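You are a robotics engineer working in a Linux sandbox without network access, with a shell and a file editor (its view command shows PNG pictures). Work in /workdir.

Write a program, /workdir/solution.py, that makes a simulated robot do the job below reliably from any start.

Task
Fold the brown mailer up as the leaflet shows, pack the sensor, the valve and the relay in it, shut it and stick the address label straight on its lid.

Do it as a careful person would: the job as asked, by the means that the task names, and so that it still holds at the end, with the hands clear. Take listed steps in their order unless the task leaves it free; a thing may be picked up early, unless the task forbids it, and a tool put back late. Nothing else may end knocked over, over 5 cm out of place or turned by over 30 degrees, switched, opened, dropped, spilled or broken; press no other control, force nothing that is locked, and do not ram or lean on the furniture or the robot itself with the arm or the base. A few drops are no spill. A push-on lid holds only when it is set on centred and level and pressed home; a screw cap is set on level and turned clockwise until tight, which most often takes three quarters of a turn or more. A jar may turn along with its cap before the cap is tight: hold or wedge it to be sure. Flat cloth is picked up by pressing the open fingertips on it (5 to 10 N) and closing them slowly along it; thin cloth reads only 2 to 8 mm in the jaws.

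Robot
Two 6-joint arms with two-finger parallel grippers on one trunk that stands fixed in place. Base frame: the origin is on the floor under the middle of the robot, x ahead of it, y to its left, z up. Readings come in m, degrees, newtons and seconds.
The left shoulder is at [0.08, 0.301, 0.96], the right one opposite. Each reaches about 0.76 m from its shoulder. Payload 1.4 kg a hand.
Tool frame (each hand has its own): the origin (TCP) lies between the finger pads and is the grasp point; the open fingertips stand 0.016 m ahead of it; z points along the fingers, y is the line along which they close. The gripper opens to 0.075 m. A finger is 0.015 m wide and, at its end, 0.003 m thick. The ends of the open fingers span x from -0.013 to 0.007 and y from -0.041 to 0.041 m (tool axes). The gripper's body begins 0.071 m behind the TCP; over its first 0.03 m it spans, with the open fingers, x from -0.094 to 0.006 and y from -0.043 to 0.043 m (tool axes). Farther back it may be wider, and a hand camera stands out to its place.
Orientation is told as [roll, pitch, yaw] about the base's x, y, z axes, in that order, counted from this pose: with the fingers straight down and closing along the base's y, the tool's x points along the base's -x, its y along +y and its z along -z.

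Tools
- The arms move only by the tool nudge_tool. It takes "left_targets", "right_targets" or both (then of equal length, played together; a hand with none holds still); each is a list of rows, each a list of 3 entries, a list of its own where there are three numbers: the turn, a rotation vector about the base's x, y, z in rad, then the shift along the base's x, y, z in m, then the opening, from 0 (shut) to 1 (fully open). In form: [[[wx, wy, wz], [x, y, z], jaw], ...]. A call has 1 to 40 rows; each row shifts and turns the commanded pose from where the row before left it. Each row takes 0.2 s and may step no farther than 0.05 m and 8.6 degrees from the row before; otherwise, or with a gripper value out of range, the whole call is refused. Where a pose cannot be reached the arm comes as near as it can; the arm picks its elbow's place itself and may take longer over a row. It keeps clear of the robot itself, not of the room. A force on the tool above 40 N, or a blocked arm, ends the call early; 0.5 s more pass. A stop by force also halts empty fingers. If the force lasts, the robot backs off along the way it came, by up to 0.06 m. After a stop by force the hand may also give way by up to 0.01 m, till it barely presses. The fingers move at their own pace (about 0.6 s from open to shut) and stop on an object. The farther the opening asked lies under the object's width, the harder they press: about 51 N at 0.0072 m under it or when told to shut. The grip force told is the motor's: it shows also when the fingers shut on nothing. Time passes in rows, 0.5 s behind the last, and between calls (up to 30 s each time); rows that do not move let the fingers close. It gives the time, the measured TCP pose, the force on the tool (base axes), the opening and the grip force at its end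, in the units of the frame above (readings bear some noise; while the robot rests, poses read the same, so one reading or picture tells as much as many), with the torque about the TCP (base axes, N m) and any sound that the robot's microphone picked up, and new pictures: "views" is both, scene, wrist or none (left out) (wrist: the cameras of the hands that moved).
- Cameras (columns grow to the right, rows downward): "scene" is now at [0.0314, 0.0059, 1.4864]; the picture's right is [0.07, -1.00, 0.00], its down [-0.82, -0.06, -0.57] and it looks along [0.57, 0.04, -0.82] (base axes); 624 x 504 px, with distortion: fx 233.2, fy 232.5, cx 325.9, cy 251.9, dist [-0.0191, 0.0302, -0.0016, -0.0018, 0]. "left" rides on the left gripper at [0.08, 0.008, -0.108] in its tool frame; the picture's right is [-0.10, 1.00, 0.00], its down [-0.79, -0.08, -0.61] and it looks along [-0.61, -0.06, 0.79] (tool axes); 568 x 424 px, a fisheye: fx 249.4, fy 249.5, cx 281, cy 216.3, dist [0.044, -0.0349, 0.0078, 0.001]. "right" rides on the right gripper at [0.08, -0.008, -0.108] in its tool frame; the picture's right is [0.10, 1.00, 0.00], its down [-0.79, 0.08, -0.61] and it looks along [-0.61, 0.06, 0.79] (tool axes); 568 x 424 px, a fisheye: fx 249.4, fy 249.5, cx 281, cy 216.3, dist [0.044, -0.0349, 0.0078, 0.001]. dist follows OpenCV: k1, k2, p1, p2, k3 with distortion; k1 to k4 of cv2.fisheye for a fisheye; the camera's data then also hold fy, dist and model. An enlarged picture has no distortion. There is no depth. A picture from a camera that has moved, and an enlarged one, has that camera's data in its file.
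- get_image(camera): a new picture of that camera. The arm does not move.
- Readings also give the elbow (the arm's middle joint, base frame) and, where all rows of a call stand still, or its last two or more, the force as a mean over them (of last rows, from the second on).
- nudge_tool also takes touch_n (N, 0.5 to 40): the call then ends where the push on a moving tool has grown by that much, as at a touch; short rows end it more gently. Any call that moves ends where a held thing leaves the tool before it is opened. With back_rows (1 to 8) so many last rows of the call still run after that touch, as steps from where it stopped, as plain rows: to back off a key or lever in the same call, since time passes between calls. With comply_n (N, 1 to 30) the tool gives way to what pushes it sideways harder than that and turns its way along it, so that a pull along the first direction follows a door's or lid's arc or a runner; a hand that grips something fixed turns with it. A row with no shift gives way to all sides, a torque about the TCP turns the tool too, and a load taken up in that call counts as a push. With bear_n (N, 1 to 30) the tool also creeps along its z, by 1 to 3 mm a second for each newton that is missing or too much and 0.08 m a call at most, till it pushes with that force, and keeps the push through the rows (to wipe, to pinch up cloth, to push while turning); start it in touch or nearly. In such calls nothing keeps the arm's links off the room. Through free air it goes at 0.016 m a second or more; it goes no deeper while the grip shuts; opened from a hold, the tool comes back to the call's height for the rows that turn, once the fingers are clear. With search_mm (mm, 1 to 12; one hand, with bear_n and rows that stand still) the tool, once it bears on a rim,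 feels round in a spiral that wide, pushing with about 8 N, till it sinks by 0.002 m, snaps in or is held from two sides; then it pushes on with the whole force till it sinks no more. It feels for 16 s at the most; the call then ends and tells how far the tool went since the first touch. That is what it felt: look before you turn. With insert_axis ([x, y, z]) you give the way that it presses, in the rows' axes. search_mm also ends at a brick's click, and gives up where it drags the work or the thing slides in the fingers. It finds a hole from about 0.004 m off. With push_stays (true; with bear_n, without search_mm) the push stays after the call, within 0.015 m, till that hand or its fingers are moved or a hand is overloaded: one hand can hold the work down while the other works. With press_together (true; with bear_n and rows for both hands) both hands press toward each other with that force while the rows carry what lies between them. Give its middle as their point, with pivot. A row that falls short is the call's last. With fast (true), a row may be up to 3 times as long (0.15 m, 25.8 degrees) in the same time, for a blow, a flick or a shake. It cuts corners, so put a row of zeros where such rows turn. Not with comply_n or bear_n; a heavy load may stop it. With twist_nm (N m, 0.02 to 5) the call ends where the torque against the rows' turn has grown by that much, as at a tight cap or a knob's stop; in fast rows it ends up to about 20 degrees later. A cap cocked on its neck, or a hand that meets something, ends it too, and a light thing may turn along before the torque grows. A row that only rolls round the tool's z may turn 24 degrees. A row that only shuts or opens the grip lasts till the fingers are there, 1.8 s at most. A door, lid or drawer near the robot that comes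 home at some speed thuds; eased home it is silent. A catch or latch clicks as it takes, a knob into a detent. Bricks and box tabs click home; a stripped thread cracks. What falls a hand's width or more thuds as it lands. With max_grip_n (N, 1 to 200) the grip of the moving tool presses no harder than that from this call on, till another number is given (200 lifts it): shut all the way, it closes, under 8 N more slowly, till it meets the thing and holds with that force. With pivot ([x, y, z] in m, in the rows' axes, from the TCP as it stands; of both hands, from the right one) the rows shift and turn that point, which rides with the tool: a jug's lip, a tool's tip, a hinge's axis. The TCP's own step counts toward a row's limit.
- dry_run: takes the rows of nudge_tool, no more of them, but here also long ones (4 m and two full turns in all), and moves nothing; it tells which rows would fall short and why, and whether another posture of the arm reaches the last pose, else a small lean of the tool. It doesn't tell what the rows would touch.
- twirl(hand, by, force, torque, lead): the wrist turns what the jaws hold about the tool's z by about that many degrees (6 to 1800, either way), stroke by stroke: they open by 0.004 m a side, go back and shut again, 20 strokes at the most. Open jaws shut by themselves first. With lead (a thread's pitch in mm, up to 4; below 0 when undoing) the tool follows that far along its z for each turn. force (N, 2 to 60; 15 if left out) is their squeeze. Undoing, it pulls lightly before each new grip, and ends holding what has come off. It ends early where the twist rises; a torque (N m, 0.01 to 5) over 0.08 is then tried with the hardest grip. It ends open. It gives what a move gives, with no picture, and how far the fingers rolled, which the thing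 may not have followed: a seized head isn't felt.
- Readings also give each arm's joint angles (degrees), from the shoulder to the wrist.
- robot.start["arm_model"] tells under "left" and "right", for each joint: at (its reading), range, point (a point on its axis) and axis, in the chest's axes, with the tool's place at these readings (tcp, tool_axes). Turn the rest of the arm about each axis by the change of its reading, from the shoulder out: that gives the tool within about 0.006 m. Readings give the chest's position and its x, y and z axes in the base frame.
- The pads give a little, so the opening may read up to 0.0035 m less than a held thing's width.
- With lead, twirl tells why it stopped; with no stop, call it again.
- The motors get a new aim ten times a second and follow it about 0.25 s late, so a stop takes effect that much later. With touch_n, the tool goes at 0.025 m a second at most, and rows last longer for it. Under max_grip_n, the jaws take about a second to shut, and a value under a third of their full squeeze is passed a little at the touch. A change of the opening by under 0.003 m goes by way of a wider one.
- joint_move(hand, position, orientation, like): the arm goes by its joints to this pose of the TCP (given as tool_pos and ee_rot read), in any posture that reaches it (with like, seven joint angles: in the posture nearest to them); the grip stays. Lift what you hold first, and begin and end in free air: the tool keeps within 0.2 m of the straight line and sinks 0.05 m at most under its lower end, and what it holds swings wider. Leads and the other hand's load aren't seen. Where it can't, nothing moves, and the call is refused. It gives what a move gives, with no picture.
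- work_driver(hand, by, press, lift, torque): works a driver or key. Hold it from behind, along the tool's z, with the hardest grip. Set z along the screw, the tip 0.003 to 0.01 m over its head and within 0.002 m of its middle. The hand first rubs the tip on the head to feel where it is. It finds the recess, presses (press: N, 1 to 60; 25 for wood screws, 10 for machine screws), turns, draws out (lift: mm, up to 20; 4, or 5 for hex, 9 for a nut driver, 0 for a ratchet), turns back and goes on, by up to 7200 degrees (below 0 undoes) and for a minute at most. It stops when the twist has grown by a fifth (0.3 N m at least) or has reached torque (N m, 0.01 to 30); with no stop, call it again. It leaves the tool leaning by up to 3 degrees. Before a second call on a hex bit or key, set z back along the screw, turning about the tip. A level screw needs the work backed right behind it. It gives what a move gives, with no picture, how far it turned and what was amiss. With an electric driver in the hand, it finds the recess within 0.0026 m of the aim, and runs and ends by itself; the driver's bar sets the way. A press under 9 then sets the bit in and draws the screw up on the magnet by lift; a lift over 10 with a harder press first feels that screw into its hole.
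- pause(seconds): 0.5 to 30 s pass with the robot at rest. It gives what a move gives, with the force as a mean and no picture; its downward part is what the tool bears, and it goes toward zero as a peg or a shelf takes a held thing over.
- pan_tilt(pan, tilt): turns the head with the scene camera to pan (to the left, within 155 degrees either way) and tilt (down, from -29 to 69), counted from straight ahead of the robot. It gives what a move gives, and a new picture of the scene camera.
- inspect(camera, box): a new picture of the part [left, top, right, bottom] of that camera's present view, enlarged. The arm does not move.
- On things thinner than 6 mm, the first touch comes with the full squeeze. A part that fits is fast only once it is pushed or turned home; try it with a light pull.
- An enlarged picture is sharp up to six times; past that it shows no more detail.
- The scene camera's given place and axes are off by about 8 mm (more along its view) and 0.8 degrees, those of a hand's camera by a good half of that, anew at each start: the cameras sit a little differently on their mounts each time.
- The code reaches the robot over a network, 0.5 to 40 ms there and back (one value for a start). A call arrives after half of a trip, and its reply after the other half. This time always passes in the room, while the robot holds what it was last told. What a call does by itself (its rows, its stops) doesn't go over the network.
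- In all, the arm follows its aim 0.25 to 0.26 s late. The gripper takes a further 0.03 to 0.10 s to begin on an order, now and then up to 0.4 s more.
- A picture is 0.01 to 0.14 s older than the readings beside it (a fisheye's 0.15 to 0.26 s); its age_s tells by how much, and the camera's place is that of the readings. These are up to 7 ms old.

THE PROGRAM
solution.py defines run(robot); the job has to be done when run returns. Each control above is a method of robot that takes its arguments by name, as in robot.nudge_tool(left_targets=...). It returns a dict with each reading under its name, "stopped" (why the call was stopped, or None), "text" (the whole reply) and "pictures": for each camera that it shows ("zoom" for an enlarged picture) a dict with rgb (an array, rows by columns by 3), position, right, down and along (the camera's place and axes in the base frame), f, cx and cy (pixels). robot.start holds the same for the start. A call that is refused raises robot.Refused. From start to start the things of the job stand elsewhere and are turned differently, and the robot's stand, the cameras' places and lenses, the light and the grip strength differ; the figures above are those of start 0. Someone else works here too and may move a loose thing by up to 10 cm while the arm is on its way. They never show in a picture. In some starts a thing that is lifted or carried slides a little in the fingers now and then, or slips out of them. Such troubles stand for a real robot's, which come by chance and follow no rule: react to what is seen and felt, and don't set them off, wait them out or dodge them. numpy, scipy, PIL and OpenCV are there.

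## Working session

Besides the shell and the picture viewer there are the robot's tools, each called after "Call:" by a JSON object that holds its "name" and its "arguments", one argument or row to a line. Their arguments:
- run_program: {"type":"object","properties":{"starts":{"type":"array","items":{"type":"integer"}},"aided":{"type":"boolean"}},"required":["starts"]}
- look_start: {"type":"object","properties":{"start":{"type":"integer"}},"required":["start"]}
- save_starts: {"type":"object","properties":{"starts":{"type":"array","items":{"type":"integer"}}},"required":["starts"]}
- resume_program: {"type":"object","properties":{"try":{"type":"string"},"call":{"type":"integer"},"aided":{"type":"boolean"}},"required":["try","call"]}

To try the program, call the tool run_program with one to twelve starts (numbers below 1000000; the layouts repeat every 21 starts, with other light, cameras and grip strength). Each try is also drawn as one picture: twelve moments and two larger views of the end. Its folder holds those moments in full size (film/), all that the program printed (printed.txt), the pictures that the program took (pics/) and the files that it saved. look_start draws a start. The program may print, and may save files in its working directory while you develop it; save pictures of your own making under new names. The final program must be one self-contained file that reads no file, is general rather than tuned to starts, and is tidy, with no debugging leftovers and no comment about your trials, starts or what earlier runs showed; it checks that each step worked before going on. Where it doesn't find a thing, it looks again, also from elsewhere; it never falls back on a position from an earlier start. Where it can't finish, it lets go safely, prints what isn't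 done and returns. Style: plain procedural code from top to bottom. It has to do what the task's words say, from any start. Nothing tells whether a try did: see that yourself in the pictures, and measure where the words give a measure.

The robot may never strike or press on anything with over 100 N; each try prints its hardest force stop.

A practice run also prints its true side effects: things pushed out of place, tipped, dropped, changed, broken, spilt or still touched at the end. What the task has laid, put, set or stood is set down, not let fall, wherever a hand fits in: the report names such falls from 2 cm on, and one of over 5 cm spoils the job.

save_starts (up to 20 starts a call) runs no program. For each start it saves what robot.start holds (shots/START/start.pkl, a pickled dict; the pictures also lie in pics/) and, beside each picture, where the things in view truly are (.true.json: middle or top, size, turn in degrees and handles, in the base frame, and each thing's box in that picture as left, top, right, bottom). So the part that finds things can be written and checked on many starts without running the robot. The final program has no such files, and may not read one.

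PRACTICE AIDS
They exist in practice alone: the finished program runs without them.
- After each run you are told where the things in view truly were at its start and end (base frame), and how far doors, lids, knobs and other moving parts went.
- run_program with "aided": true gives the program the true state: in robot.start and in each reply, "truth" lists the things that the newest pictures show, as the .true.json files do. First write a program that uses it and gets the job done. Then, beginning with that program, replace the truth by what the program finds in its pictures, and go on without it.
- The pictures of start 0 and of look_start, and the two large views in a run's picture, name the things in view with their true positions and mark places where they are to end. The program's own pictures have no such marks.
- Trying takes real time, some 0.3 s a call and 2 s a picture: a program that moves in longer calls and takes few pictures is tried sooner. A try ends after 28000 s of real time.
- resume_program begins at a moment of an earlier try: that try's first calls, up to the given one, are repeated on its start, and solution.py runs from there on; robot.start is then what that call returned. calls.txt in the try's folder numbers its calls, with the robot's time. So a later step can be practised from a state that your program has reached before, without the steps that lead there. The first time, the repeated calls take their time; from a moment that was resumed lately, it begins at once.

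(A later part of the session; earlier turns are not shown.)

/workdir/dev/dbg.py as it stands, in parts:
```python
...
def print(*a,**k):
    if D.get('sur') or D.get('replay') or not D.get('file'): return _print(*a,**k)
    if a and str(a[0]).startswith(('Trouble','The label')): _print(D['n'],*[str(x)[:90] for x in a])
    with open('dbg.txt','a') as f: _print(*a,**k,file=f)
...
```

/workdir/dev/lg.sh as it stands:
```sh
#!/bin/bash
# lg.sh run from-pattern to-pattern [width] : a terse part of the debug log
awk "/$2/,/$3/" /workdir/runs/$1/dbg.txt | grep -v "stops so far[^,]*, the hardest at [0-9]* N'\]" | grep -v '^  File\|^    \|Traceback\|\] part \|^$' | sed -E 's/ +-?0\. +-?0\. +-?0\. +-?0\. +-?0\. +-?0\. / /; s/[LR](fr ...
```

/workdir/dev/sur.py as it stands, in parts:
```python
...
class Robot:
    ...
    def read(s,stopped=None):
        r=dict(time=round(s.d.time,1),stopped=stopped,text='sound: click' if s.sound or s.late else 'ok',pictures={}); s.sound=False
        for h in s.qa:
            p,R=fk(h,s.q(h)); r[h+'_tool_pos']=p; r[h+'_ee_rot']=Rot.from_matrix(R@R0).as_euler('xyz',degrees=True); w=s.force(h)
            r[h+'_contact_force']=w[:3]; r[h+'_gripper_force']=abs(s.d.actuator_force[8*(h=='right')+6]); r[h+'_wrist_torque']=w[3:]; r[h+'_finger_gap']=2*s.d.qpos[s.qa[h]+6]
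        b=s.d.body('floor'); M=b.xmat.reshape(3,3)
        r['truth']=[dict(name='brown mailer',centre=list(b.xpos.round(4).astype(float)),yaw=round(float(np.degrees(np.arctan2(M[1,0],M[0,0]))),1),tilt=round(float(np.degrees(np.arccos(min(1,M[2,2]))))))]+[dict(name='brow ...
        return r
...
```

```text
truly, parts that move: brown mailer right front ear turns from 90 (shut) to 0 (open) degrees: -0 at the start, -78.9 to 172 on the way, 89.5 at the end; brown mailer front wall turns from 90 (shut) to 0 (open) degrees: 0 at the start, 0 to 162 on the way, 84.3 at the end; brown mailer right outer wall turns from 90 (shut) to 0 (open) degrees: -0 at the start, -0 to 90.4 on the way, 89.5 at the end; brown mailer right wall top turns from 90 (shut) to 0 (open) degrees: 0 at the start, 0 to 98.7 on the way, 88.5 at the end; brown mailer right inner wall turns from 90 (shut) to 0 (open) degrees: 0 at the start, 0 to 110.5 on the way, 90.8 at the end; brown mailer right back ear turns from 90 (shut) to 0 (open) degrees: 0 at the start, 0 to 172 on the way, 89.5 at the end; brown mailer back wall turns from 90 (shut) to 0 (open) degrees: -0 at the start, -1 to 91.2 on the way, 85.4 at the end; brown mailer left front ear turns from 90 (shut) to 0 (open) degrees: -0 at the start, -78.9 to 172 on the way, 89.5 at the end
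476 The label lies 2 mm and 0.8 degrees off its place.

start 239: the program ran to its end; ended at 937 s after 500 calls; force stops 0; side effects: none; picture: runs/077_start239/film.png
truly, at the start (base frame, m): brown mailer middle [0.453, -0.067, 0.741], turned -68.0 degrees; sensor middle [0.482, 0.248, 0.748], turned 136.0 degrees; brown mailer inside top [0.457, -0.065, 0.743], turned -68.0 degrees; valve middle [0.578, 0.277, 0.749], turned -152.0 degrees; relay middle [0.592, 0.194, 0.75], turned 34.0 degrees; address label middle [0.413, -0.461, 0.815], turned -59.0 degrees; brown mailer right front ear middle [0.414, -0.208, 0.741], turned to -0.0 degrees (shut 90.0, open 0.0); brown mailer front wall middle [0.369, -0.101, 0.741], turned to 0.0 degrees (shut 90.0, open 0.0); brown mailer right outer wall middle [0.501, -0.183, 0.741], turned to -0.0 degrees (shut 90.0, open 0.0); brown mailer right wall top middle [0.514, -0.217, 0.741], turned to 0.0 degrees (shut 90.0, open 0.0); brown mailer left front ear middle [0.326, 0.007, 0.741], turned to -0.0 degrees (shut 90.0, open 0.0); brown mailer right inner wall middle [0.528, -0.249, 0.741], turned to 0.0 degrees (shut 90.0, open 0.0); brown mailer left outer wall middle [0.406, 0.05, 0.741], turned to -0.0 degrees (shut 90.0, open 0.0); brown mailer right back ear middle [0.581, -0.14, 0.741], turned to 0.0 degrees (shut 90.0, open 0.0); brown mailer back wall middle [0.538, -0.032, 0.741], turned to -0.0 degrees (shut 90.0, open 0.0); brown mailer left wall top middle [0.392, 0.083, 0.741], turned to 0.0 degrees (shut 90.0, open 0.0)
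truly, at the end (base frame, m): brown mailer middle [0.416, -0.021, 0.741], turned -90.0 degrees; address label middle [0.419, -0.043, 0.805], turned -89.0 degrees; label feeder middle [0.445, -0.442, 0.777], turned -59.0 degrees; brown mailer right wall top middle [0.416, -0.112, 0.807], turned to 88.4 degrees (shut 90.0, open 0.0); brown mailer right front ear middle [0.383, -0.111, 0.773], turned to 89.5 degrees (shut 90.0, open 0.0); brown mailer right outer wall middle [0.415, -0.115, 0.774], turned to 89.6 degrees (shut 90.0, open 0.0); brown mailer right inner wall middle [0.416, -0.108, 0.775], turned to 91.0 degrees (shut 90.0, open 0.0); brown mailer right lid wing middle [0.424, -0.103, 0.78], turned to 91.1 degrees (shut 90.0, open 0.0); brown mailer right back ear middle [0.451, -0.112, 0.775], turned to 89.5 degrees (shut 90.0, open 0.0); brown mailer left wall top middle [0.417, 0.069, 0.807], turned to 87.9 degrees (shut 90.0, open 0.0); brown mailer left front ear middle [0.384, 0.069, 0.773], turned to 89.5 degrees (shut 90.0, open 0.0); brown mailer left outer wall middle [0.417, 0.072, 0.774], turned to 89.6 degrees (shut 90.0, open 0.0); brown mailer left inner wall middle [0.417, 0.065, 0.775], turned to 91.5 degrees (shut 90.0, open 0.0); brown mailer left lid wing middle [0.425, 0.06, 0.78], turned to 91.2 degrees (shut 90.0, open 0.0); brown mailer front wall middle [0.357, -0.021, 0.774], turned to 90.1 degrees (shut 90.0, open 0.0); brown mailer left back ear middle [0.453, 0.068, 0.775], turned to 89.7 degrees (shut 90.0, open 0.0)
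truly, parts that move: brown mailer right front ear turns from 90 (shut) to 0 (open) degrees: -0 at the start, -78.8 to 172 on the way, 89.5 at the end; brown mailer front wall turns from 90 (shut) to 0 (open) degrees: 0 at the start, 0 to 161.8 on the way, 90.1 at the end; brown mailer right outer wall turns from 90 (shut) to 0 (open) degrees: -0 at the start, -0 to 90.4 on the way, 89.6 at the end; brown mailer right wall top turns from 90 (shut) to 0 (open) degrees: 0 at the start, 0 to 90.9 on the way, 88.4 at the end; brown mailer left front ear turns from 90 (shut) to 0 (open) degrees: -0 at the start, -78.8 to 172 on the way, 89.5 at the end; brown mailer right inner wall turns from 90 (shut) to 0 (open) degrees: 0 at the start, 0 to 115 on the way, 91 at the end; brown mailer left outer wall turns from 90 (shut) to 0 (open) degrees: -0 at the start, -0 to 90.5 on the way, 89.6 at the end; brown mailer right back ear turns from 90 (shut) to 0 (open) degrees: 0 at the start, 0 to 172 on the way, 89.5 at the end
500 The label lies 4 mm and 1.0 degrees off its place.

start 242: the program ran to its end; ended at 950 s after 506 calls; force stops 0; side effects: none; picture: runs/077_start242/film.png
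truly, at the start (base frame, m): brown mailer middle [0.368, -0.007, 0.741], turned -88.0 degrees; sensor middle [0.412, 0.376, 0.748], turned -161.0 degrees; brown mailer inside top [0.372, -0.007, 0.743], turned -88.0 degrees; valve middle [0.42, 0.253, 0.749], turned 160.0 degrees; relay middle [0.67, 0.129, 0.75], turned -123.0 degrees; address label middle [0.506, -0.389, 0.815], turned -113.0 degrees; brown mailer left inner wall middle [0.36, 0.19, 0.741], turned to 0.0 degrees (shut 90.0, open 0.0); brown mailer left wall top middle [0.361, 0.154, 0.741], turned to 0.0 degrees (shut 90.0, open 0.0); brown mailer left outer wall middle [0.363, 0.118, 0.741], turned to -0.0 degrees (shut 90.0, open 0.0); brown mailer right front ear middle [0.283, -0.127, 0.741], turned to -0.0 degrees (shut 90.0, open 0.0); brown mailer left front ear middle [0.273, 0.105, 0.741], turned to -0.0 degrees (shut 90.0, open 0.0); brown mailer front wall middle [0.277, -0.011, 0.741], turned to 0.0 degrees (shut 90.0, open 0.0); brown mailer left back ear middle [0.454, 0.113, 0.741], turned to 0.0 degrees (shut 90.0, open 0.0); brown mailer right outer wall middle [0.374, -0.133, 0.741], turned to -0.0 degrees (shut 90.0, open 0.0); brown mailer right wall top middle [0.375, -0.169, 0.741], turned to 0.0 degrees (shut 90.0, open 0.0); brown mailer right inner wall middle [0.377, -0.204, 0.741], turned to 0.0 degrees (shut 90.0, open 0.0)
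truly, at the end (base frame, m): brown mailer middle [0.404, -0.014, 0.741], turned -90.0 degrees; address label middle [0.407, -0.033, 0.806], turned -88.0 degrees; label feeder middle [0.54, -0.405, 0.777], turned -114.0 degrees; brown mailer right wall top middle [0.404, -0.105, 0.807], turned to 88.4 degrees (shut 90.0, open 0.0); brown mailer right front ear middle [0.371, -0.105, 0.773], turned to 89.5 degrees (shut 90.0, open 0.0); brown mailer right outer wall middle [0.404, -0.108, 0.774], turned to 89.6 degrees (shut 90.0, open 0.0); brown mailer right inner wall middle [0.404, -0.101, 0.775], turned to 90.9 degrees (shut 90.0, open 0.0); brown mailer right lid wing middle [0.408, -0.096, 0.78], turned to 90.9 degrees (shut 90.0, open 0.0); brown mailer left wall top middle [0.404, 0.076, 0.807], turned to 88.6 degrees (shut 90.0, open 0.0); brown mailer left front ear middle [0.37, 0.076, 0.773], turned to 89.5 degrees (shut 90.0, open 0.0); brown mailer left outer wall middle [0.404, 0.079, 0.774], turned to 89.6 degrees (shut 90.0, open 0.0); brown mailer left inner wall middle [0.404, 0.072, 0.775], turned to 90.8 degrees (shut 90.0, open 0.0); brown mailer left lid wing middle [0.408, 0.067, 0.78], turned to 91.2 degrees (shut 90.0, open 0.0); brown mailer front wall middle [0.344, -0.014, 0.774], turned to 88.4 degrees (shut 90.0, open 0.0); brown mailer tuck flap middle [0.349, -0.014, 0.773], turned to 85.5 degrees (shut 90.0, open 0.0); brown mailer lid middle [0.407, -0.014, 0.804], turned to 93.8 degrees (shut 90.0, open 0.0)
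truly, parts that move: brown mailer left inner wall turns from 90 (shut) to 0 (open) degrees: 0 at the start, 0 to 108.9 on the way, 90.8 at the end; brown mailer left wall top turns from 90 (shut) to 0 (open) degrees: 0 at the start, 0 to 99.2 on the way, 88.6 at the end; brown mailer left outer wall turns from 90 (shut) to 0 (open) degrees: -0 at the start, -0 to 90.4 on the way, 89.6 at the end; brown mailer right front ear turns from 90 (shut) to 0 (open) degrees: -0 at the start, -78.4 to 172 on the way, 89.5 at the end; brown mailer left front ear turns from 90 (shut) to 0 (open) degrees: -0 at the start, -78.4 to 172 on the way, 89.5 at the end; brown mailer front wall turns from 90 (shut) to 0 (open) degrees: 0 at the start, 0 to 161.6 on the way, 88.4 at the end; brown mailer left back ear turns from 90 (shut) to 0 (open) degrees: 0 at the start, 0 to 172 on the way, 89.5 at the end; brown mailer right outer wall turns from 90 (shut) to 0 (open) degrees: -0 at the start, -0 to 90.4 on the way, 89.6 at the end
506 The label lies 2 mm and 1.7 degrees off its place.

start 243: the program ran to its end; ended at 932 s after 501 calls; force stops 0; side effects: none; picture: runs/077_start243/film.png
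truly, at the start (base frame, m): brown mailer middle [0.434, -0.038, 0.741], turned -122.0 degrees; sensor middle [0.343, 0.166, 0.748], turned 138.0 degrees; brown mailer inside top [0.438, -0.04, 0.743], turned -122.0 degrees; valve middle [0.352, 0.286, 0.749], turned 103.0 degrees; relay middle [0.612, 0.298, 0.75], turned 16.0 degrees; address label middle [0.389, -0.476, 0.815], turned -60.0 degrees; brown mailer right front ear middle [0.296, -0.089, 0.741], turned to -0.0 degrees (shut 90.0, open 0.0); brown mailer right outer wall middle [0.368, -0.145, 0.741], turned to -0.0 degrees (shut 90.0, open 0.0); brown mailer right wall top middle [0.349, -0.175, 0.741], turned to 0.0 degrees (shut 90.0, open 0.0); brown mailer left front ear middle [0.419, 0.108, 0.741], turned to -0.0 degrees (shut 90.0, open 0.0); brown mailer front wall middle [0.357, 0.01, 0.741], turned to 0.0 degrees (shut 90.0, open 0.0); brown mailer right inner wall middle [0.33, -0.205, 0.741], turned to 0.0 degrees (shut 90.0, open 0.0); brown mailer right back ear middle [0.449, -0.184, 0.741], turned to 0.0 degrees (shut 90.0, open 0.0); brown mailer back wall middle [0.512, -0.086, 0.741], turned to -0.0 degrees (shut 90.0, open 0.0); brown mailer left wall top middle [0.52, 0.099, 0.741], turned to 0.0 degrees (shut 90.0, open 0.0); brown mailer left outer wall middle [0.501, 0.069, 0.741], turned to -0.0 degrees (shut 90.0, open 0.0)
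truly, at the end (base frame, m): brown mailer middle [0.404, -0.02, 0.741], turned -87.0 degrees; address label middle [0.409, -0.042, 0.805], turned -86.0 degrees; label feeder middle [0.422, -0.458, 0.777], turned -60.0 degrees; brown mailer right wall top middle [0.409, -0.11, 0.807], turned to 87.6 degrees (shut 90.0, open 0.0); brown mailer right front ear middle [0.375, -0.112, 0.773], turned to 89.5 degrees (shut 90.0, open 0.0); brown mailer left wall top middle [0.399, 0.07, 0.807], turned to 88.0 degrees (shut 90.0, open 0.0); brown mailer right outer wall middle [0.409, -0.114, 0.774], turned to 89.6 degrees (shut 90.0, open 0.0); brown mailer left front ear middle [0.366, 0.068, 0.773], turned to 89.5 degrees (shut 90.0, open 0.0); brown mailer right inner wall middle [0.408, -0.106, 0.775], turned to 91.8 degrees (shut 90.0, open 0.0); brown mailer left outer wall middle [0.399, 0.073, 0.774], turned to 89.6 degrees (shut 90.0, open 0.0); brown mailer right lid wing middle [0.417, -0.101, 0.78], turned to 90.9 degrees (shut 90.0, open 0.0); brown mailer left inner wall middle [0.399, 0.066, 0.775], turned to 91.4 degrees (shut 90.0, open 0.0); brown mailer right back ear middle [0.444, -0.108, 0.775], turned to 89.5 degrees (shut 90.0, open 0.0); brown mailer left lid wing middle [0.408, 0.062, 0.78], turned to 90.5 degrees (shut 90.0, open 0.0); brown mailer left back ear middle [0.435, 0.072, 0.775], turned to 89.5 degrees (shut 90.0, open 0.0); brown mailer front wall middle [0.344, -0.023, 0.774], turned to 89.2 degrees (shut 90.0, open 0.0)
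truly, parts that move: brown mailer right front ear turns from 90 (shut) to 0 (open) degrees: -0 at the start, -78.2 to 172 on the way, 89.5 at the end; brown mailer right outer wall turns from 90 (shut) to 0 (open) degrees: -0 at the start, -0 to 90.4 on the way, 89.6 at the end; brown mailer right wall top turns from 90 (shut) to 0 (open) degrees: 0 at the start, 0 to 89.6 on the way, 87.6 at the end; brown mailer left front ear turns from 90 (shut) to 0 (open) degrees: -0 at the start, -78.2 to 172 on the way, 89.5 at the end; brown mailer front wall turns from 90 (shut) to 0 (open) degrees: 0 at the start, 0 to 161.3 on the way, 89.2 at the end; brown mailer right inner wall turns from 90 (shut) to 0 (open) degrees: 0 at the start, 0 to 115.4 on the way, 91.8 at the end; brown mailer right back ear turns from 90 (shut) to 0 (open) degrees: 0 at the start, 0 to 172 on the way, 89.5 at the end; brown mailer back wall turns from 90 (shut) to 0 (open) degrees: -0 at the start, -0.3 to 91.2 on the way, 84.1 at the end
501 The label lies 5 mm and 0.9 degrees off its place.

start 246: the program ran to its end; ended at 1063 s after 555 calls; force stops 0; side effects: none; picture: runs/077_start246/film.png
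truly, at the start (base frame, m): brown mailer middle [0.411, -0.156, 0.741], turned -68.0 degrees; sensor middle [0.393, 0.136, 0.748], turned 171.0 degrees; brown mailer inside top [0.414, -0.154, 0.743], turned -68.0 degrees; valve middle [0.575, 0.208, 0.749], turned 137.0 degrees; relay middle [0.764, 0.19, 0.75], turned 121.0 degrees; address label middle [0.589, -0.462, 0.815], turned -63.0 degrees; brown mailer front wall middle [0.326, -0.189, 0.741], turned to 0.0 degrees (shut 90.0, open 0.0); brown mailer left front ear middle [0.284, -0.081, 0.741], turned to -0.0 degrees (shut 90.0, open 0.0); brown mailer right front ear middle [0.369, -0.297, 0.741], turned to -0.0 degrees (shut 90.0, open 0.0); brown mailer left outer wall middle [0.364, -0.038, 0.741], turned to -0.0 degrees (shut 90.0, open 0.0); brown mailer left wall top middle [0.351, -0.005, 0.741], turned to 0.0 degrees (shut 90.0, open 0.0); brown mailer right outer wall middle [0.457, -0.273, 0.741], turned to -0.0 degrees (shut 90.0, open 0.0); brown mailer left inner wall middle [0.338, 0.028, 0.741], turned to 0.0 degrees (shut 90.0, open 0.0); brown mailer back wall middle [0.496, -0.122, 0.741], turned to -0.0 degrees (shut 90.0, open 0.0); brown mailer right wall top middle [0.47, -0.306, 0.741], turned to 0.0 degrees (shut 90.0, open 0.0); brown mailer left back ear middle [0.452, -0.014, 0.741], turned to 0.0 degrees (shut 90.0, open 0.0)
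truly, at the end (base frame, m): brown mailer middle [0.418, -0.019, 0.741], turned -91.0 degrees; address label middle [0.422, -0.039, 0.806], turned -91.0 degrees; brown mailer right wall top middle [0.416, -0.11, 0.807], turned to 86.9 degrees (shut 90.0, open 0.0); brown mailer right front ear middle [0.382, -0.109, 0.774], turned to 89.5 degrees (shut 90.0, open 0.0); brown mailer right outer wall middle [0.416, -0.113, 0.774], turned to 89.6 degrees (shut 90.0, open 0.0); brown mailer right inner wall middle [0.416, -0.106, 0.775], turned to 92.4 degrees (shut 90.0, open 0.0); brown mailer right lid wing middle [0.419, -0.101, 0.78], turned to 90.9 degrees (shut 90.0, open 0.0); brown mailer left wall top middle [0.42, 0.071, 0.807], turned to 87.0 degrees (shut 90.0, open 0.0); brown mailer left front ear middle [0.386, 0.072, 0.774], turned to 89.5 degrees (shut 90.0, open 0.0); brown mailer left outer wall middle [0.42, 0.074, 0.774], turned to 89.6 degrees (shut 90.0, open 0.0); label feeder middle [0.623, -0.444, 0.777], turned -63.0 degrees; brown mailer left inner wall middle [0.42, 0.067, 0.775], turned to 92.3 degrees (shut 90.0, open 0.0); brown mailer left lid wing middle [0.423, 0.063, 0.78], turned to 89.2 degrees (shut 90.0, open 0.0); brown mailer front wall middle [0.358, -0.018, 0.774], turned to 87.4 degrees (shut 90.0, open 0.0); brown mailer tuck flap middle [0.363, -0.018, 0.773], turned to 86.1 degrees (shut 90.0, open 0.0); brown mailer lid middle [0.421, -0.02, 0.804], turned to 93.2 degrees (shut 90.0, open 0.0)
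truly, parts that move: brown mailer front wall turns from 90 (shut) to 0 (open) degrees: 0 at the start, 0 to 161.8 on the way, 87.4 at the end; brown mailer left front ear turns from 90 (shut) to 0 (open) degrees: -0 at the start, -78.8 to 172 on the way, 89.5 at the end; brown mailer right front ear turns from 90 (shut) to 0 (open) degrees: -0 at the start, -78.8 to 172 on the way, 89.5 at the end; brown mailer left outer wall turns from 90 (shut) to 0 (open) degrees: -0 at the start, -0 to 90.4 on the way, 89.6 at the end; brown mailer left wall top turns from 90 (shut) to 0 (open) degrees: 0 at the start, 0 to 99 on the way, 87 at the end; brown mailer right outer wall turns from 90 (shut) to 0 (open) degrees: -0 at the start, -0 to 90.4 on the way, 89.6 at the end; brown mailer left inner wall turns from 90 (shut) to 0 (open) degrees: 0 at the start, 0 to 111.5 on the way, 92.3 at the end; brown mailer back wall turns from 90 (shut) to 0 (open) degrees: -0 at the start, -0.3 to 91.2 on the way, 89.1 at the end
362 Trouble: the relay cannot be packed
555 The label lies 4 mm and 0.2 degrees off its place.

start 247: the program ran to its end; ended at 983 s after 534 calls; force stops 0; side effects: none; picture: runs/077_start247/film.png
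truly, at the start (base frame, m): brown mailer middle [0.309, 0.081, 0.741], turned -77.0 degrees; sensor middle [0.476, 0.338, 0.748], turned -85.0 degrees; brown mailer inside top [0.313, 0.082, 0.743], turned -77.0 degrees; valve middle [0.293, 0.368, 0.749], turned 66.0 degrees; relay middle [0.398, 0.353, 0.75], turned -64.0 degrees; address label middle [0.533, -0.23, 0.815], turned -115.0 degrees; brown mailer left wall top middle [0.272, 0.238, 0.741], turned to 0.0 degrees (shut 90.0, open 0.0); brown mailer left inner wall middle [0.263, 0.273, 0.741], turned to 0.0 degrees (shut 90.0, open 0.0); brown mailer right front ear middle [0.249, -0.053, 0.741], turned to -0.0 degrees (shut 90.0, open 0.0); brown mailer left outer wall middle [0.28, 0.204, 0.741], turned to -0.0 degrees (shut 90.0, open 0.0); brown mailer right outer wall middle [0.339, -0.042, 0.741], turned to -0.0 degrees (shut 90.0, open 0.0); brown mailer front wall middle [0.221, 0.06, 0.741], turned to 0.0 degrees (shut 90.0, open 0.0); brown mailer left back ear middle [0.37, 0.215, 0.741], turned to 0.0 degrees (shut 90.0, open 0.0); brown mailer right wall top middle [0.347, -0.076, 0.741], turned to 0.0 degrees (shut 90.0, open 0.0); brown mailer left front ear middle [0.194, 0.173, 0.741], turned to -0.0 degrees (shut 90.0, open 0.0); brown mailer right inner wall middle [0.355, -0.111, 0.741], turned to 0.0 degrees (shut 90.0, open 0.0)
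truly, at the end (base frame, m): brown mailer middle [0.408, 0.008, 0.741], turned -92.0 degrees; address label middle [0.415, -0.003, 0.806], turned -91.0 degrees; brown mailer left wall top middle [0.411, 0.098, 0.806], turned to 91.5 degrees (shut 90.0, open 0.0); brown mailer left front ear middle [0.378, 0.099, 0.774], turned to 89.5 degrees (shut 90.0, open 0.0); brown mailer left outer wall middle [0.411, 0.101, 0.774], turned to 89.6 degrees (shut 90.0, open 0.0); brown mailer right wall top middle [0.404, -0.082, 0.807], turned to 88.2 degrees (shut 90.0, open 0.0); brown mailer left inner wall middle [0.411, 0.094, 0.774], turned to 87.9 degrees (shut 90.0, open 0.0); brown mailer left lid wing middle [0.418, 0.09, 0.78], turned to 89.2 degrees (shut 90.0, open 0.0); brown mailer right front ear middle [0.37, -0.081, 0.774], turned to 89.5 degrees (shut 90.0, open 0.0); label feeder middle [0.567, -0.246, 0.777], turned -115.0 degrees; brown mailer right outer wall middle [0.404, -0.086, 0.774], turned to 89.5 degrees (shut 90.0, open 0.0); brown mailer left back ear middle [0.446, 0.096, 0.775], turned to 89.5 degrees (shut 90.0, open 0.0); brown mailer right inner wall middle [0.404, -0.079, 0.775], turned to 91.2 degrees (shut 90.0, open 0.0); brown mailer right lid wing middle [0.412, -0.074, 0.78], turned to 90.8 degrees (shut 90.0, open 0.0); brown mailer right back ear middle [0.439, -0.084, 0.775], turned to 89.5 degrees (shut 90.0, open 0.0); brown mailer front wall middle [0.348, 0.01, 0.774], turned to 88.1 degrees (shut 90.0, open 0.0)
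truly, parts that move: brown mailer left wall top turns from 90 (shut) to 0 (open) degrees: 0 at the start, 0 to 92.6 on the way, 91.5 at the end; brown mailer left inner wall turns from 90 (shut) to 0 (open) degrees: 0 at the start, -0.1 to 109.6 on the way, 87.9 at the end; brown mailer right front ear turns from 90 (shut) to 0 (open) degrees: -0 at the start, -78.9 to 172 on the way, 89.5 at the end; brown mailer left outer wall turns from 90 (shut) to 0 (open) degrees: -0 at the start, -0 to 90.4 on the way, 89.6 at the end; brown mailer right outer wall turns from 90 (shut) to 0 (open) degrees: -0 at the start, -0 to 90.4 on the way, 89.5 at the end; brown mailer front wall turns from 90 (shut) to 0 (open) degrees: 0 at the start, 0 to 162 on the way, 88.1 at the end; brown mailer left back ear turns from 90 (shut) to 0 (open) degrees: 0 at the start, 0 to 172 on the way, 89.5 at the end; brown mailer right wall top turns from 90 (shut) to 0 (open) degrees: 0 at the start, 0 to 98.6 on the way, 88.2 at the end
534 The label lies 8 mm and 1.4 degrees off its place.

start 248: the program ran to its end; ended at 918 s after 489 calls; force stops 0; side effects: none; picture: runs/077_start248/film.png
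truly, at the start (base frame, m): brown mailer middle [0.429, -0.166, 0.741], turned -92.0 degrees; sensor middle [0.44, 0.187, 0.748], turned -90.0 degrees; brown mailer inside top [0.433, -0.166, 0.743], turned -92.0 degrees; valve middle [0.559, 0.115, 0.749], turned 114.0 degrees; relay middle [0.601, 0.203, 0.75], turned 156.0 degrees; address label middle [0.492, -0.49, 0.815], turned -105.0 degrees; brown mailer front wall middle [0.338, -0.162, 0.741], turned to 0.0 degrees (shut 90.0, open 0.0); brown mailer right front ear middle [0.335, -0.278, 0.741], turned to -0.0 degrees (shut 90.0, open 0.0); brown mailer left front ear middle [0.344, -0.046, 0.741], turned to -0.0 degrees (shut 90.0, open 0.0); brown mailer right outer wall middle [0.424, -0.292, 0.741], turned to -0.0 degrees (shut 90.0, open 0.0); brown mailer left outer wall middle [0.434, -0.04, 0.741], turned to -0.0 degrees (shut 90.0, open 0.0); brown mailer right wall top middle [0.423, -0.327, 0.741], turned to 0.0 degrees (shut 90.0, open 0.0); brown mailer back wall middle [0.521, -0.169, 0.741], turned to -0.0 degrees (shut 90.0, open 0.0); brown mailer left wall top middle [0.436, -0.004, 0.741], turned to 0.0 degrees (shut 90.0, open 0.0); brown mailer right back ear middle [0.515, -0.285, 0.741], turned to 0.0 degrees (shut 90.0, open 0.0); brown mailer right inner wall middle [0.422, -0.363, 0.741], turned to 0.0 degrees (shut 90.0, open 0.0)
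truly, at the end (base frame, m): brown mailer middle [0.42, -0.025, 0.741], turned -85.0 degrees; address label middle [0.424, -0.046, 0.806], turned -85.0 degrees; label feeder middle [0.529, -0.5, 0.777], turned -105.0 degrees; brown mailer right front ear middle [0.394, -0.118, 0.774], turned to 89.5 degrees (shut 90.0, open 0.0); brown mailer right wall top middle [0.428, -0.115, 0.807], turned to 87.3 degrees (shut 90.0, open 0.0); brown mailer right outer wall middle [0.428, -0.119, 0.774], turned to 89.5 degrees (shut 90.0, open 0.0); brown mailer right inner wall middle [0.427, -0.111, 0.775], turned to 92.0 degrees (shut 90.0, open 0.0); brown mailer right lid wing middle [0.434, -0.106, 0.78], turned to 91.0 degrees (shut 90.0, open 0.0); brown mailer left wall top middle [0.412, 0.065, 0.807], turned to 84.9 degrees (shut 90.0, open 0.0); brown mailer left front ear middle [0.378, 0.062, 0.774], turned to 89.5 degrees (shut 90.0, open 0.0); brown mailer right back ear middle [0.463, -0.112, 0.775], turned to 89.5 degrees (shut 90.0, open 0.0); brown mailer left outer wall middle [0.412, 0.068, 0.774], turned to 89.6 degrees (shut 90.0, open 0.0); brown mailer left inner wall middle [0.413, 0.061, 0.775], turned to 94.5 degrees (shut 90.0, open 0.0); brown mailer left lid wing middle [0.42, 0.057, 0.78], turned to 89.8 degrees (shut 90.0, open 0.0); brown mailer left back ear middle [0.447, 0.067, 0.775], turned to 89.5 degrees (shut 90.0, open 0.0); brown mailer front wall middle [0.36, -0.031, 0.774], turned to 87.0 degrees (shut 90.0, open 0.0)
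truly, parts that move: brown mailer front wall turns from 90 (shut) to 0 (open) degrees: 0 at the start, 0 to 161.5 on the way, 87 at the end; brown mailer right front ear turns from 90 (shut) to 0 (open) degrees: -0 at the start, -78.8 to 172 on the way, 89.5 at the end; brown mailer left front ear turns from 90 (shut) to 0 (open) degrees: -0 at the start, -78.8 to 172 on the way, 89.5 at the end; brown mailer right outer wall turns from 90 (shut) to 0 (open) degrees: -0 at the start, -0 to 90.4 on the way, 89.5 at the end; brown mailer left outer wall turns from 90 (shut) to 0 (open) degrees: -0 at the start, -0 to 90.4 on the way, 89.6 at the end; brown mailer right wall top turns from 90 (shut) to 0 (open) degrees: 0 at the start, 0 to 89.7 on the way, 87.3 at the end; brown mailer back wall turns from 90 (shut) to 0 (open) degrees: -0 at the start, -0.2 to 91.2 on the way, 85.7 at the end; brown mailer left wall top turns from 90 (shut) to 0 (open) degrees: 0 at the start, 0 to 99.2 on the way, 84.9 at the end
489 The label lies 4 mm and 0.1 degrees off its place.

start 250: the program ran to its end; ended at 930 s after 498 calls; force stops 0; side effects: none; picture: runs/077_start250/film.png
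truly, at the start (base frame, m): brown mailer middle [0.46, -0.156, 0.741], turned -88.0 degrees; sensor middle [0.573, 0.171, 0.748], turned 71.0 degrees; brown mailer inside top [0.464, -0.156, 0.743], turned -88.0 degrees; valve middle [0.648, 0.069, 0.749], turned -2.0 degrees; relay middle [0.541, 0.284, 0.75], turned 4.0 degrees; address label middle [0.656, -0.424, 0.815], turned -116.0 degrees; brown mailer right inner wall middle [0.466, -0.353, 0.741], turned to 0.0 degrees (shut 90.0, open 0.0); brown mailer right front ear middle [0.373, -0.275, 0.741], turned to -0.0 degrees (shut 90.0, open 0.0); brown mailer right wall top middle [0.465, -0.317, 0.741], turned to 0.0 degrees (shut 90.0, open 0.0); brown mailer right outer wall middle [0.464, -0.282, 0.741], turned to -0.0 degrees (shut 90.0, open 0.0); brown mailer right back ear middle [0.553, -0.269, 0.741], turned to 0.0 degrees (shut 90.0, open 0.0); label feeder middle [0.691, -0.441, 0.777], turned -116.0 degrees; brown mailer front wall middle [0.369, -0.158, 0.741], turned to 0.0 degrees (shut 90.0, open 0.0)
truly, at the end (base frame, m): brown mailer middle [0.409, -0.022, 0.741], turned -89.0 degrees; address label middle [0.409, -0.042, 0.806], turned -88.0 degrees; brown mailer right wall top middle [0.411, -0.112, 0.807], turned to 87.8 degrees (shut 90.0, open 0.0); brown mailer right front ear middle [0.377, -0.113, 0.774], turned to 89.5 degrees (shut 90.0, open 0.0); brown mailer right outer wall middle [0.411, -0.116, 0.774], turned to 89.6 degrees (shut 90.0, open 0.0); brown mailer right inner wall middle [0.411, -0.109, 0.775], turned to 91.6 degrees (shut 90.0, open 0.0); brown mailer right lid wing middle [0.415, -0.103, 0.78], turned to 91.6 degrees (shut 90.0, open 0.0); brown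 mailer left wall top middle [0.407, 0.068, 0.807], turned to 88.3 degrees (shut 90.0, open 0.0); brown mailer left front ear middle [0.373, 0.067, 0.774], turned to 89.5 degrees (shut 90.0, open 0.0); brown mailer left outer wall middle [0.407, 0.071, 0.774], turned to 89.6 degrees (shut 90.0, open 0.0); brown mailer left inner wall middle [0.407, 0.064, 0.775], turned to 91.1 degrees (shut 90.0, open 0.0); brown mailer left lid wing middle [0.411, 0.06, 0.78], turned to 89.2 degrees (shut 90.0, open 0.0); brown mailer front wall middle [0.349, -0.024, 0.774], turned to 88.0 degrees (shut 90.0, open 0.0); brown mailer tuck flap middle [0.354, -0.023, 0.773], turned to 85.3 degrees (shut 90.0, open 0.0); brown mailer lid middle [0.413, -0.022, 0.804], turned to 94.0 degrees (shut 90.0, open 0.0)
truly, parts that move: brown mailer right inner wall turns from 90 (shut) to 0 (open) degrees: 0 at the start, 0 to 111.4 on the way, 91.6 at the end; brown mailer right front ear turns from 90 (shut) to 0 (open) degrees: -0 at the start, -78.8 to 172 on the way, 89.5 at the end; brown mailer right wall top turns from 90 (shut) to 0 (open) degrees: 0 at the start, 0 to 91.2 on the way, 87.8 at the end; brown mailer right outer wall turns from 90 (shut) to 0 (open) degrees: -0 at the start, -0 to 90.4 on the way, 89.6 at the end; brown mailer right back ear turns from 90 (shut) to 0 (open) degrees: 0 at the start, 0 to 172 on the way, 89.5 at the end; brown mailer front wall turns from 90 (shut) to 0 (open) degrees: 0 at the start, 0 to 161.7 on the way, 88 at the end; brown mailer left front ear turns from 90 (shut) to 0 (open) degrees: -0 at the start, -78.8 to 172 on the way, 89.5 at the end; brown mailer left outer wall turns from 90 (shut) to 0 (open) degrees: -0 at the start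, -0 to 90.4 on the way, 89.6 at the end
498 The label lies 3 mm and 0.7 degrees off its place.

start 251: the program ran to its end; ended at 948 s after 514 calls; force stops 0; side effects: none; picture: runs/077_start251/film.png
truly, at the start (base frame, m): brown mailer middle [0.443, 0.078, 0.741], turned -99.0 degrees; sensor middle [0.377, 0.333, 0.748], turned 36.0 degrees; brown mailer inside top [0.447, 0.077, 0.743], turned -99.0 degrees; valve middle [0.493, 0.398, 0.749], turned 166.0 degrees; relay middle [0.555, 0.332, 0.75], turned -152.0 degrees; address label middle [0.535, -0.276, 0.815], turned -124.0 degrees; brown mailer right front ear middle [0.335, -0.022, 0.741], turned to -0.0 degrees (shut 90.0, open 0.0); brown mailer left front ear middle [0.373, 0.208, 0.741], turned to -0.0 degrees (shut 90.0, open 0.0); brown mailer right wall top middle [0.417, -0.082, 0.741], turned to 0.0 degrees (shut 90.0, open 0.0); brown mailer left inner wall middle [0.475, 0.273, 0.741], turned to 0.0 degrees (shut 90.0, open 0.0); brown mailer right inner wall middle [0.411, -0.116, 0.741], turned to 0.0 degrees (shut 90.0, open 0.0); brown mailer right outer wall middle [0.422, -0.046, 0.741], turned to -0.0 degrees (shut 90.0, open 0.0); brown mailer left wall top middle [0.469, 0.238, 0.741], turned to 0.0 degrees (shut 90.0, open 0.0); brown mailer front wall middle [0.353, 0.093, 0.741], turned to 0.0 degrees (shut 90.0, open 0.0); brown mailer left outer wall middle [0.464, 0.202, 0.741], turned to -0.0 degrees (shut 90.0, open 0.0); brown mailer right back ear middle [0.513, -0.051, 0.741], turned to 0.0 degrees (shut 90.0, open 0.0)
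truly, at the end (base frame, m): brown mailer middle [0.395, -0.01, 0.741], turned -90.0 degrees; address label middle [0.402, -0.035, 0.806], turned -89.0 degrees; brown mailer right wall top middle [0.395, -0.1, 0.806], turned to 92.8 degrees (shut 90.0, open 0.0); brown mailer right front ear middle [0.36, -0.1, 0.775], turned to 89.5 degrees (shut 90.0, open 0.0); label feeder middle [0.567, -0.297, 0.777], turned -124.0 degrees; brown mailer right outer wall middle [0.395, -0.103, 0.774], turned to 89.5 degrees (shut 90.0, open 0.0); brown mailer right inner wall middle [0.395, -0.096, 0.774], turned to 86.6 degrees (shut 90.0, open 0.0); brown mailer right lid wing middle [0.403, -0.092, 0.78], turned to 90.3 degrees (shut 90.0, open 0.0); brown mailer left wall top middle [0.396, 0.08, 0.807], turned to 87.9 degrees (shut 90.0, open 0.0); brown mailer right back ear middle [0.431, -0.1, 0.775], turned to 89.5 degrees (shut 90.0, open 0.0); brown mailer left front ear middle [0.36, 0.08, 0.775], turned to 89.5 degrees (shut 90.0, open 0.0); brown mailer left outer wall middle [0.396, 0.084, 0.774], turned to 89.5 degrees (shut 90.0, open 0.0); brown mailer left inner wall middle [0.396, 0.077, 0.775], turned to 91.5 degrees (shut 90.0, open 0.0); brown mailer left lid wing middle [0.403, 0.072, 0.78], turned to 90.9 degrees (shut 90.0, open 0.0); brown mailer left back ear middle [0.431, 0.08, 0.775], turned to 89.5 degrees (shut 90.0, open 0.0); brown mailer front wall middle [0.334, -0.01, 0.774], turned to 85.1 degrees (shut 90.0, open 0.0)
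truly, parts that move: brown mailer right front ear turns from 90 (shut) to 0 (open) degrees: -0 at the start, -78.9 to 172 on the way, 89.5 at the end; brown mailer left front ear turns from 90 (shut) to 0 (open) degrees: -0 at the start, -78.9 to 172 on the way, 89.5 at the end; brown mailer right wall top turns from 90 (shut) to 0 (open) degrees: 0 at the start, 0 to 98.5 on the way, 92.8 at the end; brown mailer left inner wall turns from 90 (shut) to 0 (open) degrees: 0 at the start, 0 to 109.4 on the way, 91.5 at the end; brown mailer right inner wall turns from 90 (shut) to 0 (open) degrees: 0 at the start, 0 to 111.9 on the way, 86.6 at the end; brown mailer right outer wall turns from 90 (shut) to 0 (open) degrees: -0 at the start, -0 to 90.4 on the way, 89.5 at the end; brown mailer left wall top turns from 90 (shut) to 0 (open) degrees: 0 at the start, 0 to 90 on the way, 87.9 at the end; brown mailer front wall turns from 90 (shut) to 0 (open) degrees: 0 at the start, 0 to 161.7 on the way, 85.1 at the end
514 The label lies 7 mm and 0.4 degrees off its place.

start 234: the program ran to its end; ended at 1035 s after 532 calls; force stops 0; side effects: none; picture: runs/077_start234/film.png
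truly, at the start (base frame, m): brown mailer middle [0.54, -0.035, 0.742], turned 41.0 degrees; sensor middle [0.515, 0.316, 0.748], turned 94.0 degrees; brown mailer inside top [0.537, -0.032, 0.743], turned 41.0 degrees; valve middle [0.604, 0.206, 0.749], turned 36.0 degrees; relay middle [0.438, 0.277, 0.75], turned 106.0 degrees; address label middle [0.356, -0.446, 0.815], turned -78.0 degrees; brown mailer left back ear middle [0.393, -0.042, 0.742], turned to -0.0 degrees (shut 90.0, open 0.0); brown mailer left inner wall middle [0.39, -0.163, 0.742], turned to 0.0 degrees (shut 90.0, open 0.0); brown mailer left wall top middle [0.417, -0.14, 0.741], turned to 0.0 degrees (shut 90.0, open 0.0); brown mailer left outer wall middle [0.444, -0.117, 0.742], turned to -0.0 degrees (shut 90.0, open 0.0); brown mailer left lid wing middle [0.341, 0.034, 0.742], turned to 0.1 degrees (shut 90.0, open 0.0); brown mailer back wall middle [0.48, 0.034, 0.742], turned to -0.0 degrees (shut 90.0, open 0.0); brown mailer left front ear middle [0.51, -0.179, 0.742], turned to -0.0 degrees (shut 90.0, open 0.0); brown mailer lid middle [0.422, 0.103, 0.742], turned to 0.0 degrees (shut 90.0, open 0.0); brown mailer tuck flap middle [0.366, 0.168, 0.742], turned to 0.0 degrees (shut 90.0, open 0.0); brown mailer front wall middle [0.599, -0.105, 0.742], turned to 0.0 degrees (shut 90.0, open 0.0)
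truly, at the end (base frame, m): brown mailer middle [0.409, -0.017, 0.741], turned -96.0 degrees; address label middle [0.411, -0.04, 0.806], turned -95.0 degrees; label feeder middle [0.393, -0.438, 0.777], turned -79.0 degrees; brown mailer right wall top middle [0.399, -0.106, 0.807], turned to 87.4 degrees (shut 90.0, open 0.0); brown mailer right front ear middle [0.363, -0.102, 0.775], turned to 89.5 degrees (shut 90.0, open 0.0); brown mailer right outer wall middle [0.398, -0.11, 0.774], turned to 89.5 degrees (shut 90.0, open 0.0); brown mailer right inner wall middle [0.399, -0.102, 0.775], turned to 92.0 degrees (shut 90.0, open 0.0); brown mailer right lid wing middle [0.408, -0.099, 0.78], turned to 90.9 degrees (shut 90.0, open 0.0); brown mailer right back ear middle [0.434, -0.11, 0.775], turned to 89.5 degrees (shut 90.0, open 0.0); brown mailer left front ear middle [0.383, 0.077, 0.775], turned to 89.5 degrees (shut 90.0, open 0.0); brown mailer left wall top middle [0.419, 0.073, 0.807], turned to 87.8 degrees (shut 90.0, open 0.0); brown mailer left outer wall middle [0.419, 0.076, 0.774], turned to 89.5 degrees (shut 90.0, open 0.0); brown mailer left inner wall middle [0.418, 0.069, 0.775], turned to 91.6 degrees (shut 90.0, open 0.0); brown mailer left lid wing middle [0.426, 0.064, 0.78], turned to 89.1 degrees (shut 90.0, open 0.0); brown mailer left back ear middle [0.454, 0.069, 0.775], turned to 89.5 degrees (shut 90.0, open 0.0); brown mailer lid middle [0.417, -0.017, 0.804], turned to 98.1 degrees (shut 90.0, open 0.0)
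truly, parts that move: brown mailer left back ear turns from 90 (shut) to 0 (open) degrees: -0 at the start, -0 to 172 on the way, 89.5 at the end; brown mailer left inner wall turns from 90 (shut) to 0 (open) degrees: 0 at the start, 0 to 109.5 on the way, 91.6 at the end; brown mailer left wall top turns from 90 (shut) to 0 (open) degrees: 0 at the start, 0 to 98.8 on the way, 87.8 at the end; brown mailer left outer wall turns from 90 (shut) to 0 (open) degrees: -0 at the start, -0 to 90.4 on the way, 89.5 at the end; brown mailer left lid wing turns from 90 (shut) to 0 (open) degrees: 0.1 at the start, 0.1 to 172 on the way, 89.1 at the end; brown mailer back wall turns from 90 (shut) to 0 (open) degrees: -0 at the start, -0.9 to 91.2 on the way, 84.1 at the end; brown mailer left front ear turns from 90 (shut) to 0 (open) degrees: -0 at the start, -78.9 to 172 on the way, 89.5 at the end; brown mailer lid turns from 90 (shut) to 0 (open) degrees: 0 at the start, -21.4 to 98.1 on the way, 98.1 at the end
532 The label lies 5 mm and 0.9 degrees off its place.
```

```bash
cd /workdir; python3 - <<'E'
import glob,re
for d in sorted(glob.glob('runs/077*_start*')):
    t=open(d+'/dbg.txt').read()
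    m=re.findall(r'\] \(array\(\[(.*?)\]\), (.*?), (\d+)\)',t); h=re.findall(r'in hand (.*)',t)
    b=re.findall(r' back=(\d+)',t)
    print(d[5:],int(d.split('start')[1])%21,m[-1],b[-1],'|',re.sub(r' +',' ',h[-1].split('|')[0])[:110] if h else None)
E
dev/lg.sh 077_start246 'done: packing the valve' 'done: packing the relay' 200 | head -60; grep -n "passed its limit" runs/077_start231/dbg.txt | cut -c1-150
```

```text
077_start231 0 (' 7.9,  5.1, 66. ', '3.0', '2') 88 | [-16. 5.6 -5.9] [6. 1.3 0. ] (array([ 6., 22., 111.]), 3.0, 46) 
077_start234 3 ('22.7,  4.4, 66. ', '1.0', '2') 84 | [ 2.1 -2.1 2. ] [ 3.9 -0. 0. ] (array([ 18.9, 11. , 115. ]), 1.0, 36) 
077_start235 4 (' 8.1,  4.9, 66. ', '-1.0', '2') 90 | [-14.8 -3. 2.3] [6.5 4.3 0. ] (array([ 6.5, 12.8, 120. ]), 0.0, 49) 
077_start238 7 ('18.9,  3. , 66. ', '1.0', '2') 85 | [-2.2 2.3 -1.9] [6. 0.6 0. ] (array([ 16.3, 13.9, 114. ]), 1.0, 40) 
077_start239 8 ('22.,  3., 65.', '1.0', '2') 84 | [ 1.6 1.4 -1.9] [ 4.5 -0.7 0. ] (array([ 18., 14., 113.]), 1.0, 38) 
077_start242 11 ('19.,  3., 66.', '2.0', '2') 88 | [-10.6 -0.8 -2.9] [ 4.8 -0.2 0. ] (array([ 17.3, 14.7, 115. ]), 2.0, 49) 
077_start243 12 ('22.2,  3.8, 65. ', '1.0', '2') 84 | [ 3.9 6.5 -1.9] [5.7 3.8 0. ] (array([ 18.8, 25.7, 119. ]), 1.0, 47) 
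077_start246 15 ('19.9,  4.3, 66. ', '0.0', '2') 89 | None [3.6 1. 0. ] 
077_start247 16 ('10.7,  7.4, 66. ', '1.0', '2') 86 | [-9.8 6.3 -6.7] [ 5.5 -0.7 0. ] (array([ 8.2, 23.3, 112. ]), 2.0, 46) 
077_start248 17 ('21.3,  2.2, 66. ', '0.0', '2') 86 | [-0.3 0.9 0.7] [6.8 3.2 0. ] (array([ 19.6, 17.4, 119. ]), 0.0, 46) 
077_start250 19 ('20. , -0.3, 66. ', '1.0', '2') 88 | [-1.5 -0.8 1.1] [4.1 0.3 0. ] (array([ 17.2, 12.7, 120. ]), 1.0, 46) 
077_start251 20 ('25.,  7., 66.', '1.0', '2') 85 | [-0.7 1.1 -2.6] [5.3 0.9 0. ] (array([ 21., 18., 115.]), 1.0, 47) 
 done: packing the valve
[290] drag 0 50 90 | Rwalltop=87 Rinner=92 Lwalltop=87 box[-2. 3. 1.] y0 t0
[295] l at [-204.2 356. 23.6] miss [1.7 2.8 2.6] rot [ 0.6 -0.5 -0.4] F [-0.9 -6.6 5.3] gap 0.1 grip 42
[299] look [-0.1 0. 0. ] {'lid': 1} 0.74 | Rwalltop=87 Rinner=92 Lwalltop=87 box[-2. 3. 1.] y0 t0
[300] packed relay False None [('v', [-50.0, 6.0, 12.0], -91, 0)] | Rwalltop=87 Rinner=92 Lwalltop=87 box[-2. 3. 1.] y0 t0
[301] drag 0 50 90 | Rwalltop=87 Rinner=92 Lwalltop=87 box[-2. 3. 1.] y0 t0
[306] l at [-208. 350. 24.2] miss [ 1.5 -0.4 3.2] rot [-0.1 -0.5 -0.3] F [-0.7 -2.2 5.2] gap 0.4 grip 42
[310] look [ 0. -0.1 -0. ] {'lid': 1} 0.76 | Rwalltop=87 Rinner=92 Lwalltop=87 box[-2. 3. 1.] y0 t0
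[311] packed relay False None [('v', [-50.0, 6.0, 12.0], -91, 0)] | Rwalltop=87 Rinner=92 Lwalltop=87 box[-2. 3. 1.] y0 t0
[312] drag 0 50 90 | Rwalltop=87 Rinner=92 Lwalltop=87 box[-2. 3. 1.] y0 t0
[317] l at [-212.1 350.2 24.7] miss [1.9 2.1 3.7] rot [ 0.4 -0.6 -0.4] F [0.3 0.9 4. ] gap 0.1 grip 42
[321] look [-0. 0.1 0. ] {'lid': 1} 0.75 | Rwalltop=87 Rinner=92 Lwalltop=87 box[-2. 3. 1.] y0 t0
[322] packed relay False None [('v', [-50.0, 6.0, 12.0], -91, 0)] | Rwalltop=87 Rinner=92 Lwalltop=87 box[-2. 3. 1.] y0 t0
[323] drag 0 50 60 | Rwalltop=87 Rinner=92 Lwalltop=87 box[-2. 3. 1.] y0 t0
[328] l at [-222.3 340.3 25.6] miss [ 1.3 -0.1 4.6] rot [ 0.4 -0.2 -0.1] F [-0.1 1.6 5.1] gap 0.0 grip 40
[332] look [ 0. -0.2 -0. ] {'lid': 1} 0.76 | Rwalltop=87 Rinner=92 Lwalltop=87 box[-2. 3. 1.] y0 t0
[333] packed relay False None [('v', [-50.0, 6.0, 12.0], -91, 0)] | Rwalltop=87 Rinner=92 Lwalltop=87 box[-2. 3. 1.] y0 t0
[334] drag 0 50 60 | Rwalltop=87 Rinner=92 Lwalltop=87 box[-2. 3. 1.] y0 t0
[336] l at [-224.4 340.9 24.7] miss [1.2 2.4 3.7] rot [ 0.3 -0.3 -0.2] F [-0.3 -4.6 5.9] gap 0.0 grip 37
[340] look [-0.1 0.1 0. ] {'lid': 1} 0.75 | Rwalltop=87 Rinner=92 Lwalltop=87 box[-2. 3. 1.] y0 t0
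[341] packed relay False None [('v', [-50.0, 6.0, 12.0], -91, 0)] | Rwalltop=87 Rinner=92 Lwalltop=87 box[-2. 3. 1.] y0 t0
[342] carry relay left 50 12 | Rwalltop=87 Rinner=92 Lwalltop=87 box[-2. 3. 1.] y0 t0
[345] seen (array([ 2.2, -4.2]), 12) | Lwalltop=87 back=84 Linner=92 Rwalltop=87 box[-2. 3. 1.] y0 t0
[349] grip l at [-237.1 314.5 18.3] miss [-1. 3. 4.8] rot [0.9 0.3 0.4] F [-1.1 -2.1 0.4] gap 46.1 grip 54
[355] down l at [-255. 88.7 15.8] miss [0.7 1.5 2.3] rot [0.7 0.1 0.1] F [-0.9 -1.4 2.6] gap 46.1 grip 54
[361] look [ 0.1 -0.2 -0. ] {'lid': 1} 0.76 | Rwalltop=87 Rinner=92 Lwalltop=87 box[-2. 3. 1.] y0 t0
[362] packed relay False None [('v', [-50.0, 6.0, 12.0], -91, 0)] | Rwalltop=87 Rinner=92 Lwalltop=87 box[-2. 3. 1.] y0 t0
<run_path>.Failed: the relay cannot be packed
 | Rwalltop=87 Rinner=92 Lwalltop=87 box[-2. 3. 1.] y0 t0
Trouble: the relay cannot be packed
[366] look [-0.1 0.2 0. ] {} 0.75 | Rwalltop=87 Rinner=92 Lwalltop=87 box[-2. 3. 1.] y0 t0
[367] carry relay left 35 -66 | Rwalltop=87 Rinner=92 Lwalltop=87 box[-2. 3. 1.] y0 t0
[370] seen (array([5.9, 2.3]), -3) | Lwalltop=87 Linner=92 back=84 front=91 box[-2. 3. 1.] y0 t0
[374] grip l at [-257.2 82. 13.3] miss [ 1.3 2.5 -0.2] rot [ 0.3 -0.2 -0.1] F [-0.1 -1.2 2.6] gap 27.0 grip 54
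[380] down l at [52.5 9.4 23.7] miss [4.5 3.4 3.4] rot [ 0.8 -1.5 -0.3] F [-1.6 -1. 1.3] gap 27.0 grip 54
[386] look [ 0.1 -0.2 -0. ] {'lid': 1} 0.76 | Rwalltop=87 Rinner=92 Lwalltop=87 box[-2. 3. 1.] y0 t0
[387] packed relay True (array([53.9, 13.7]), -88) [('v', [-50.0, 6.0, 12.0], -91, 0), ('r', [54.0, 8.0, 13.0], -90, 0)] | Rwalltop=87 Rinner=92 Lwalltop=87 box[-2. 3. 1.] y0 t0
CHECKPOINT 12 call 387 t 738.4
 done: packing the relay
28:  ! 81 ['stopped in row 4 (left hand): the force on the tool passed its limit at 40 N (the readings are from after the stop); the commanded pose is
```

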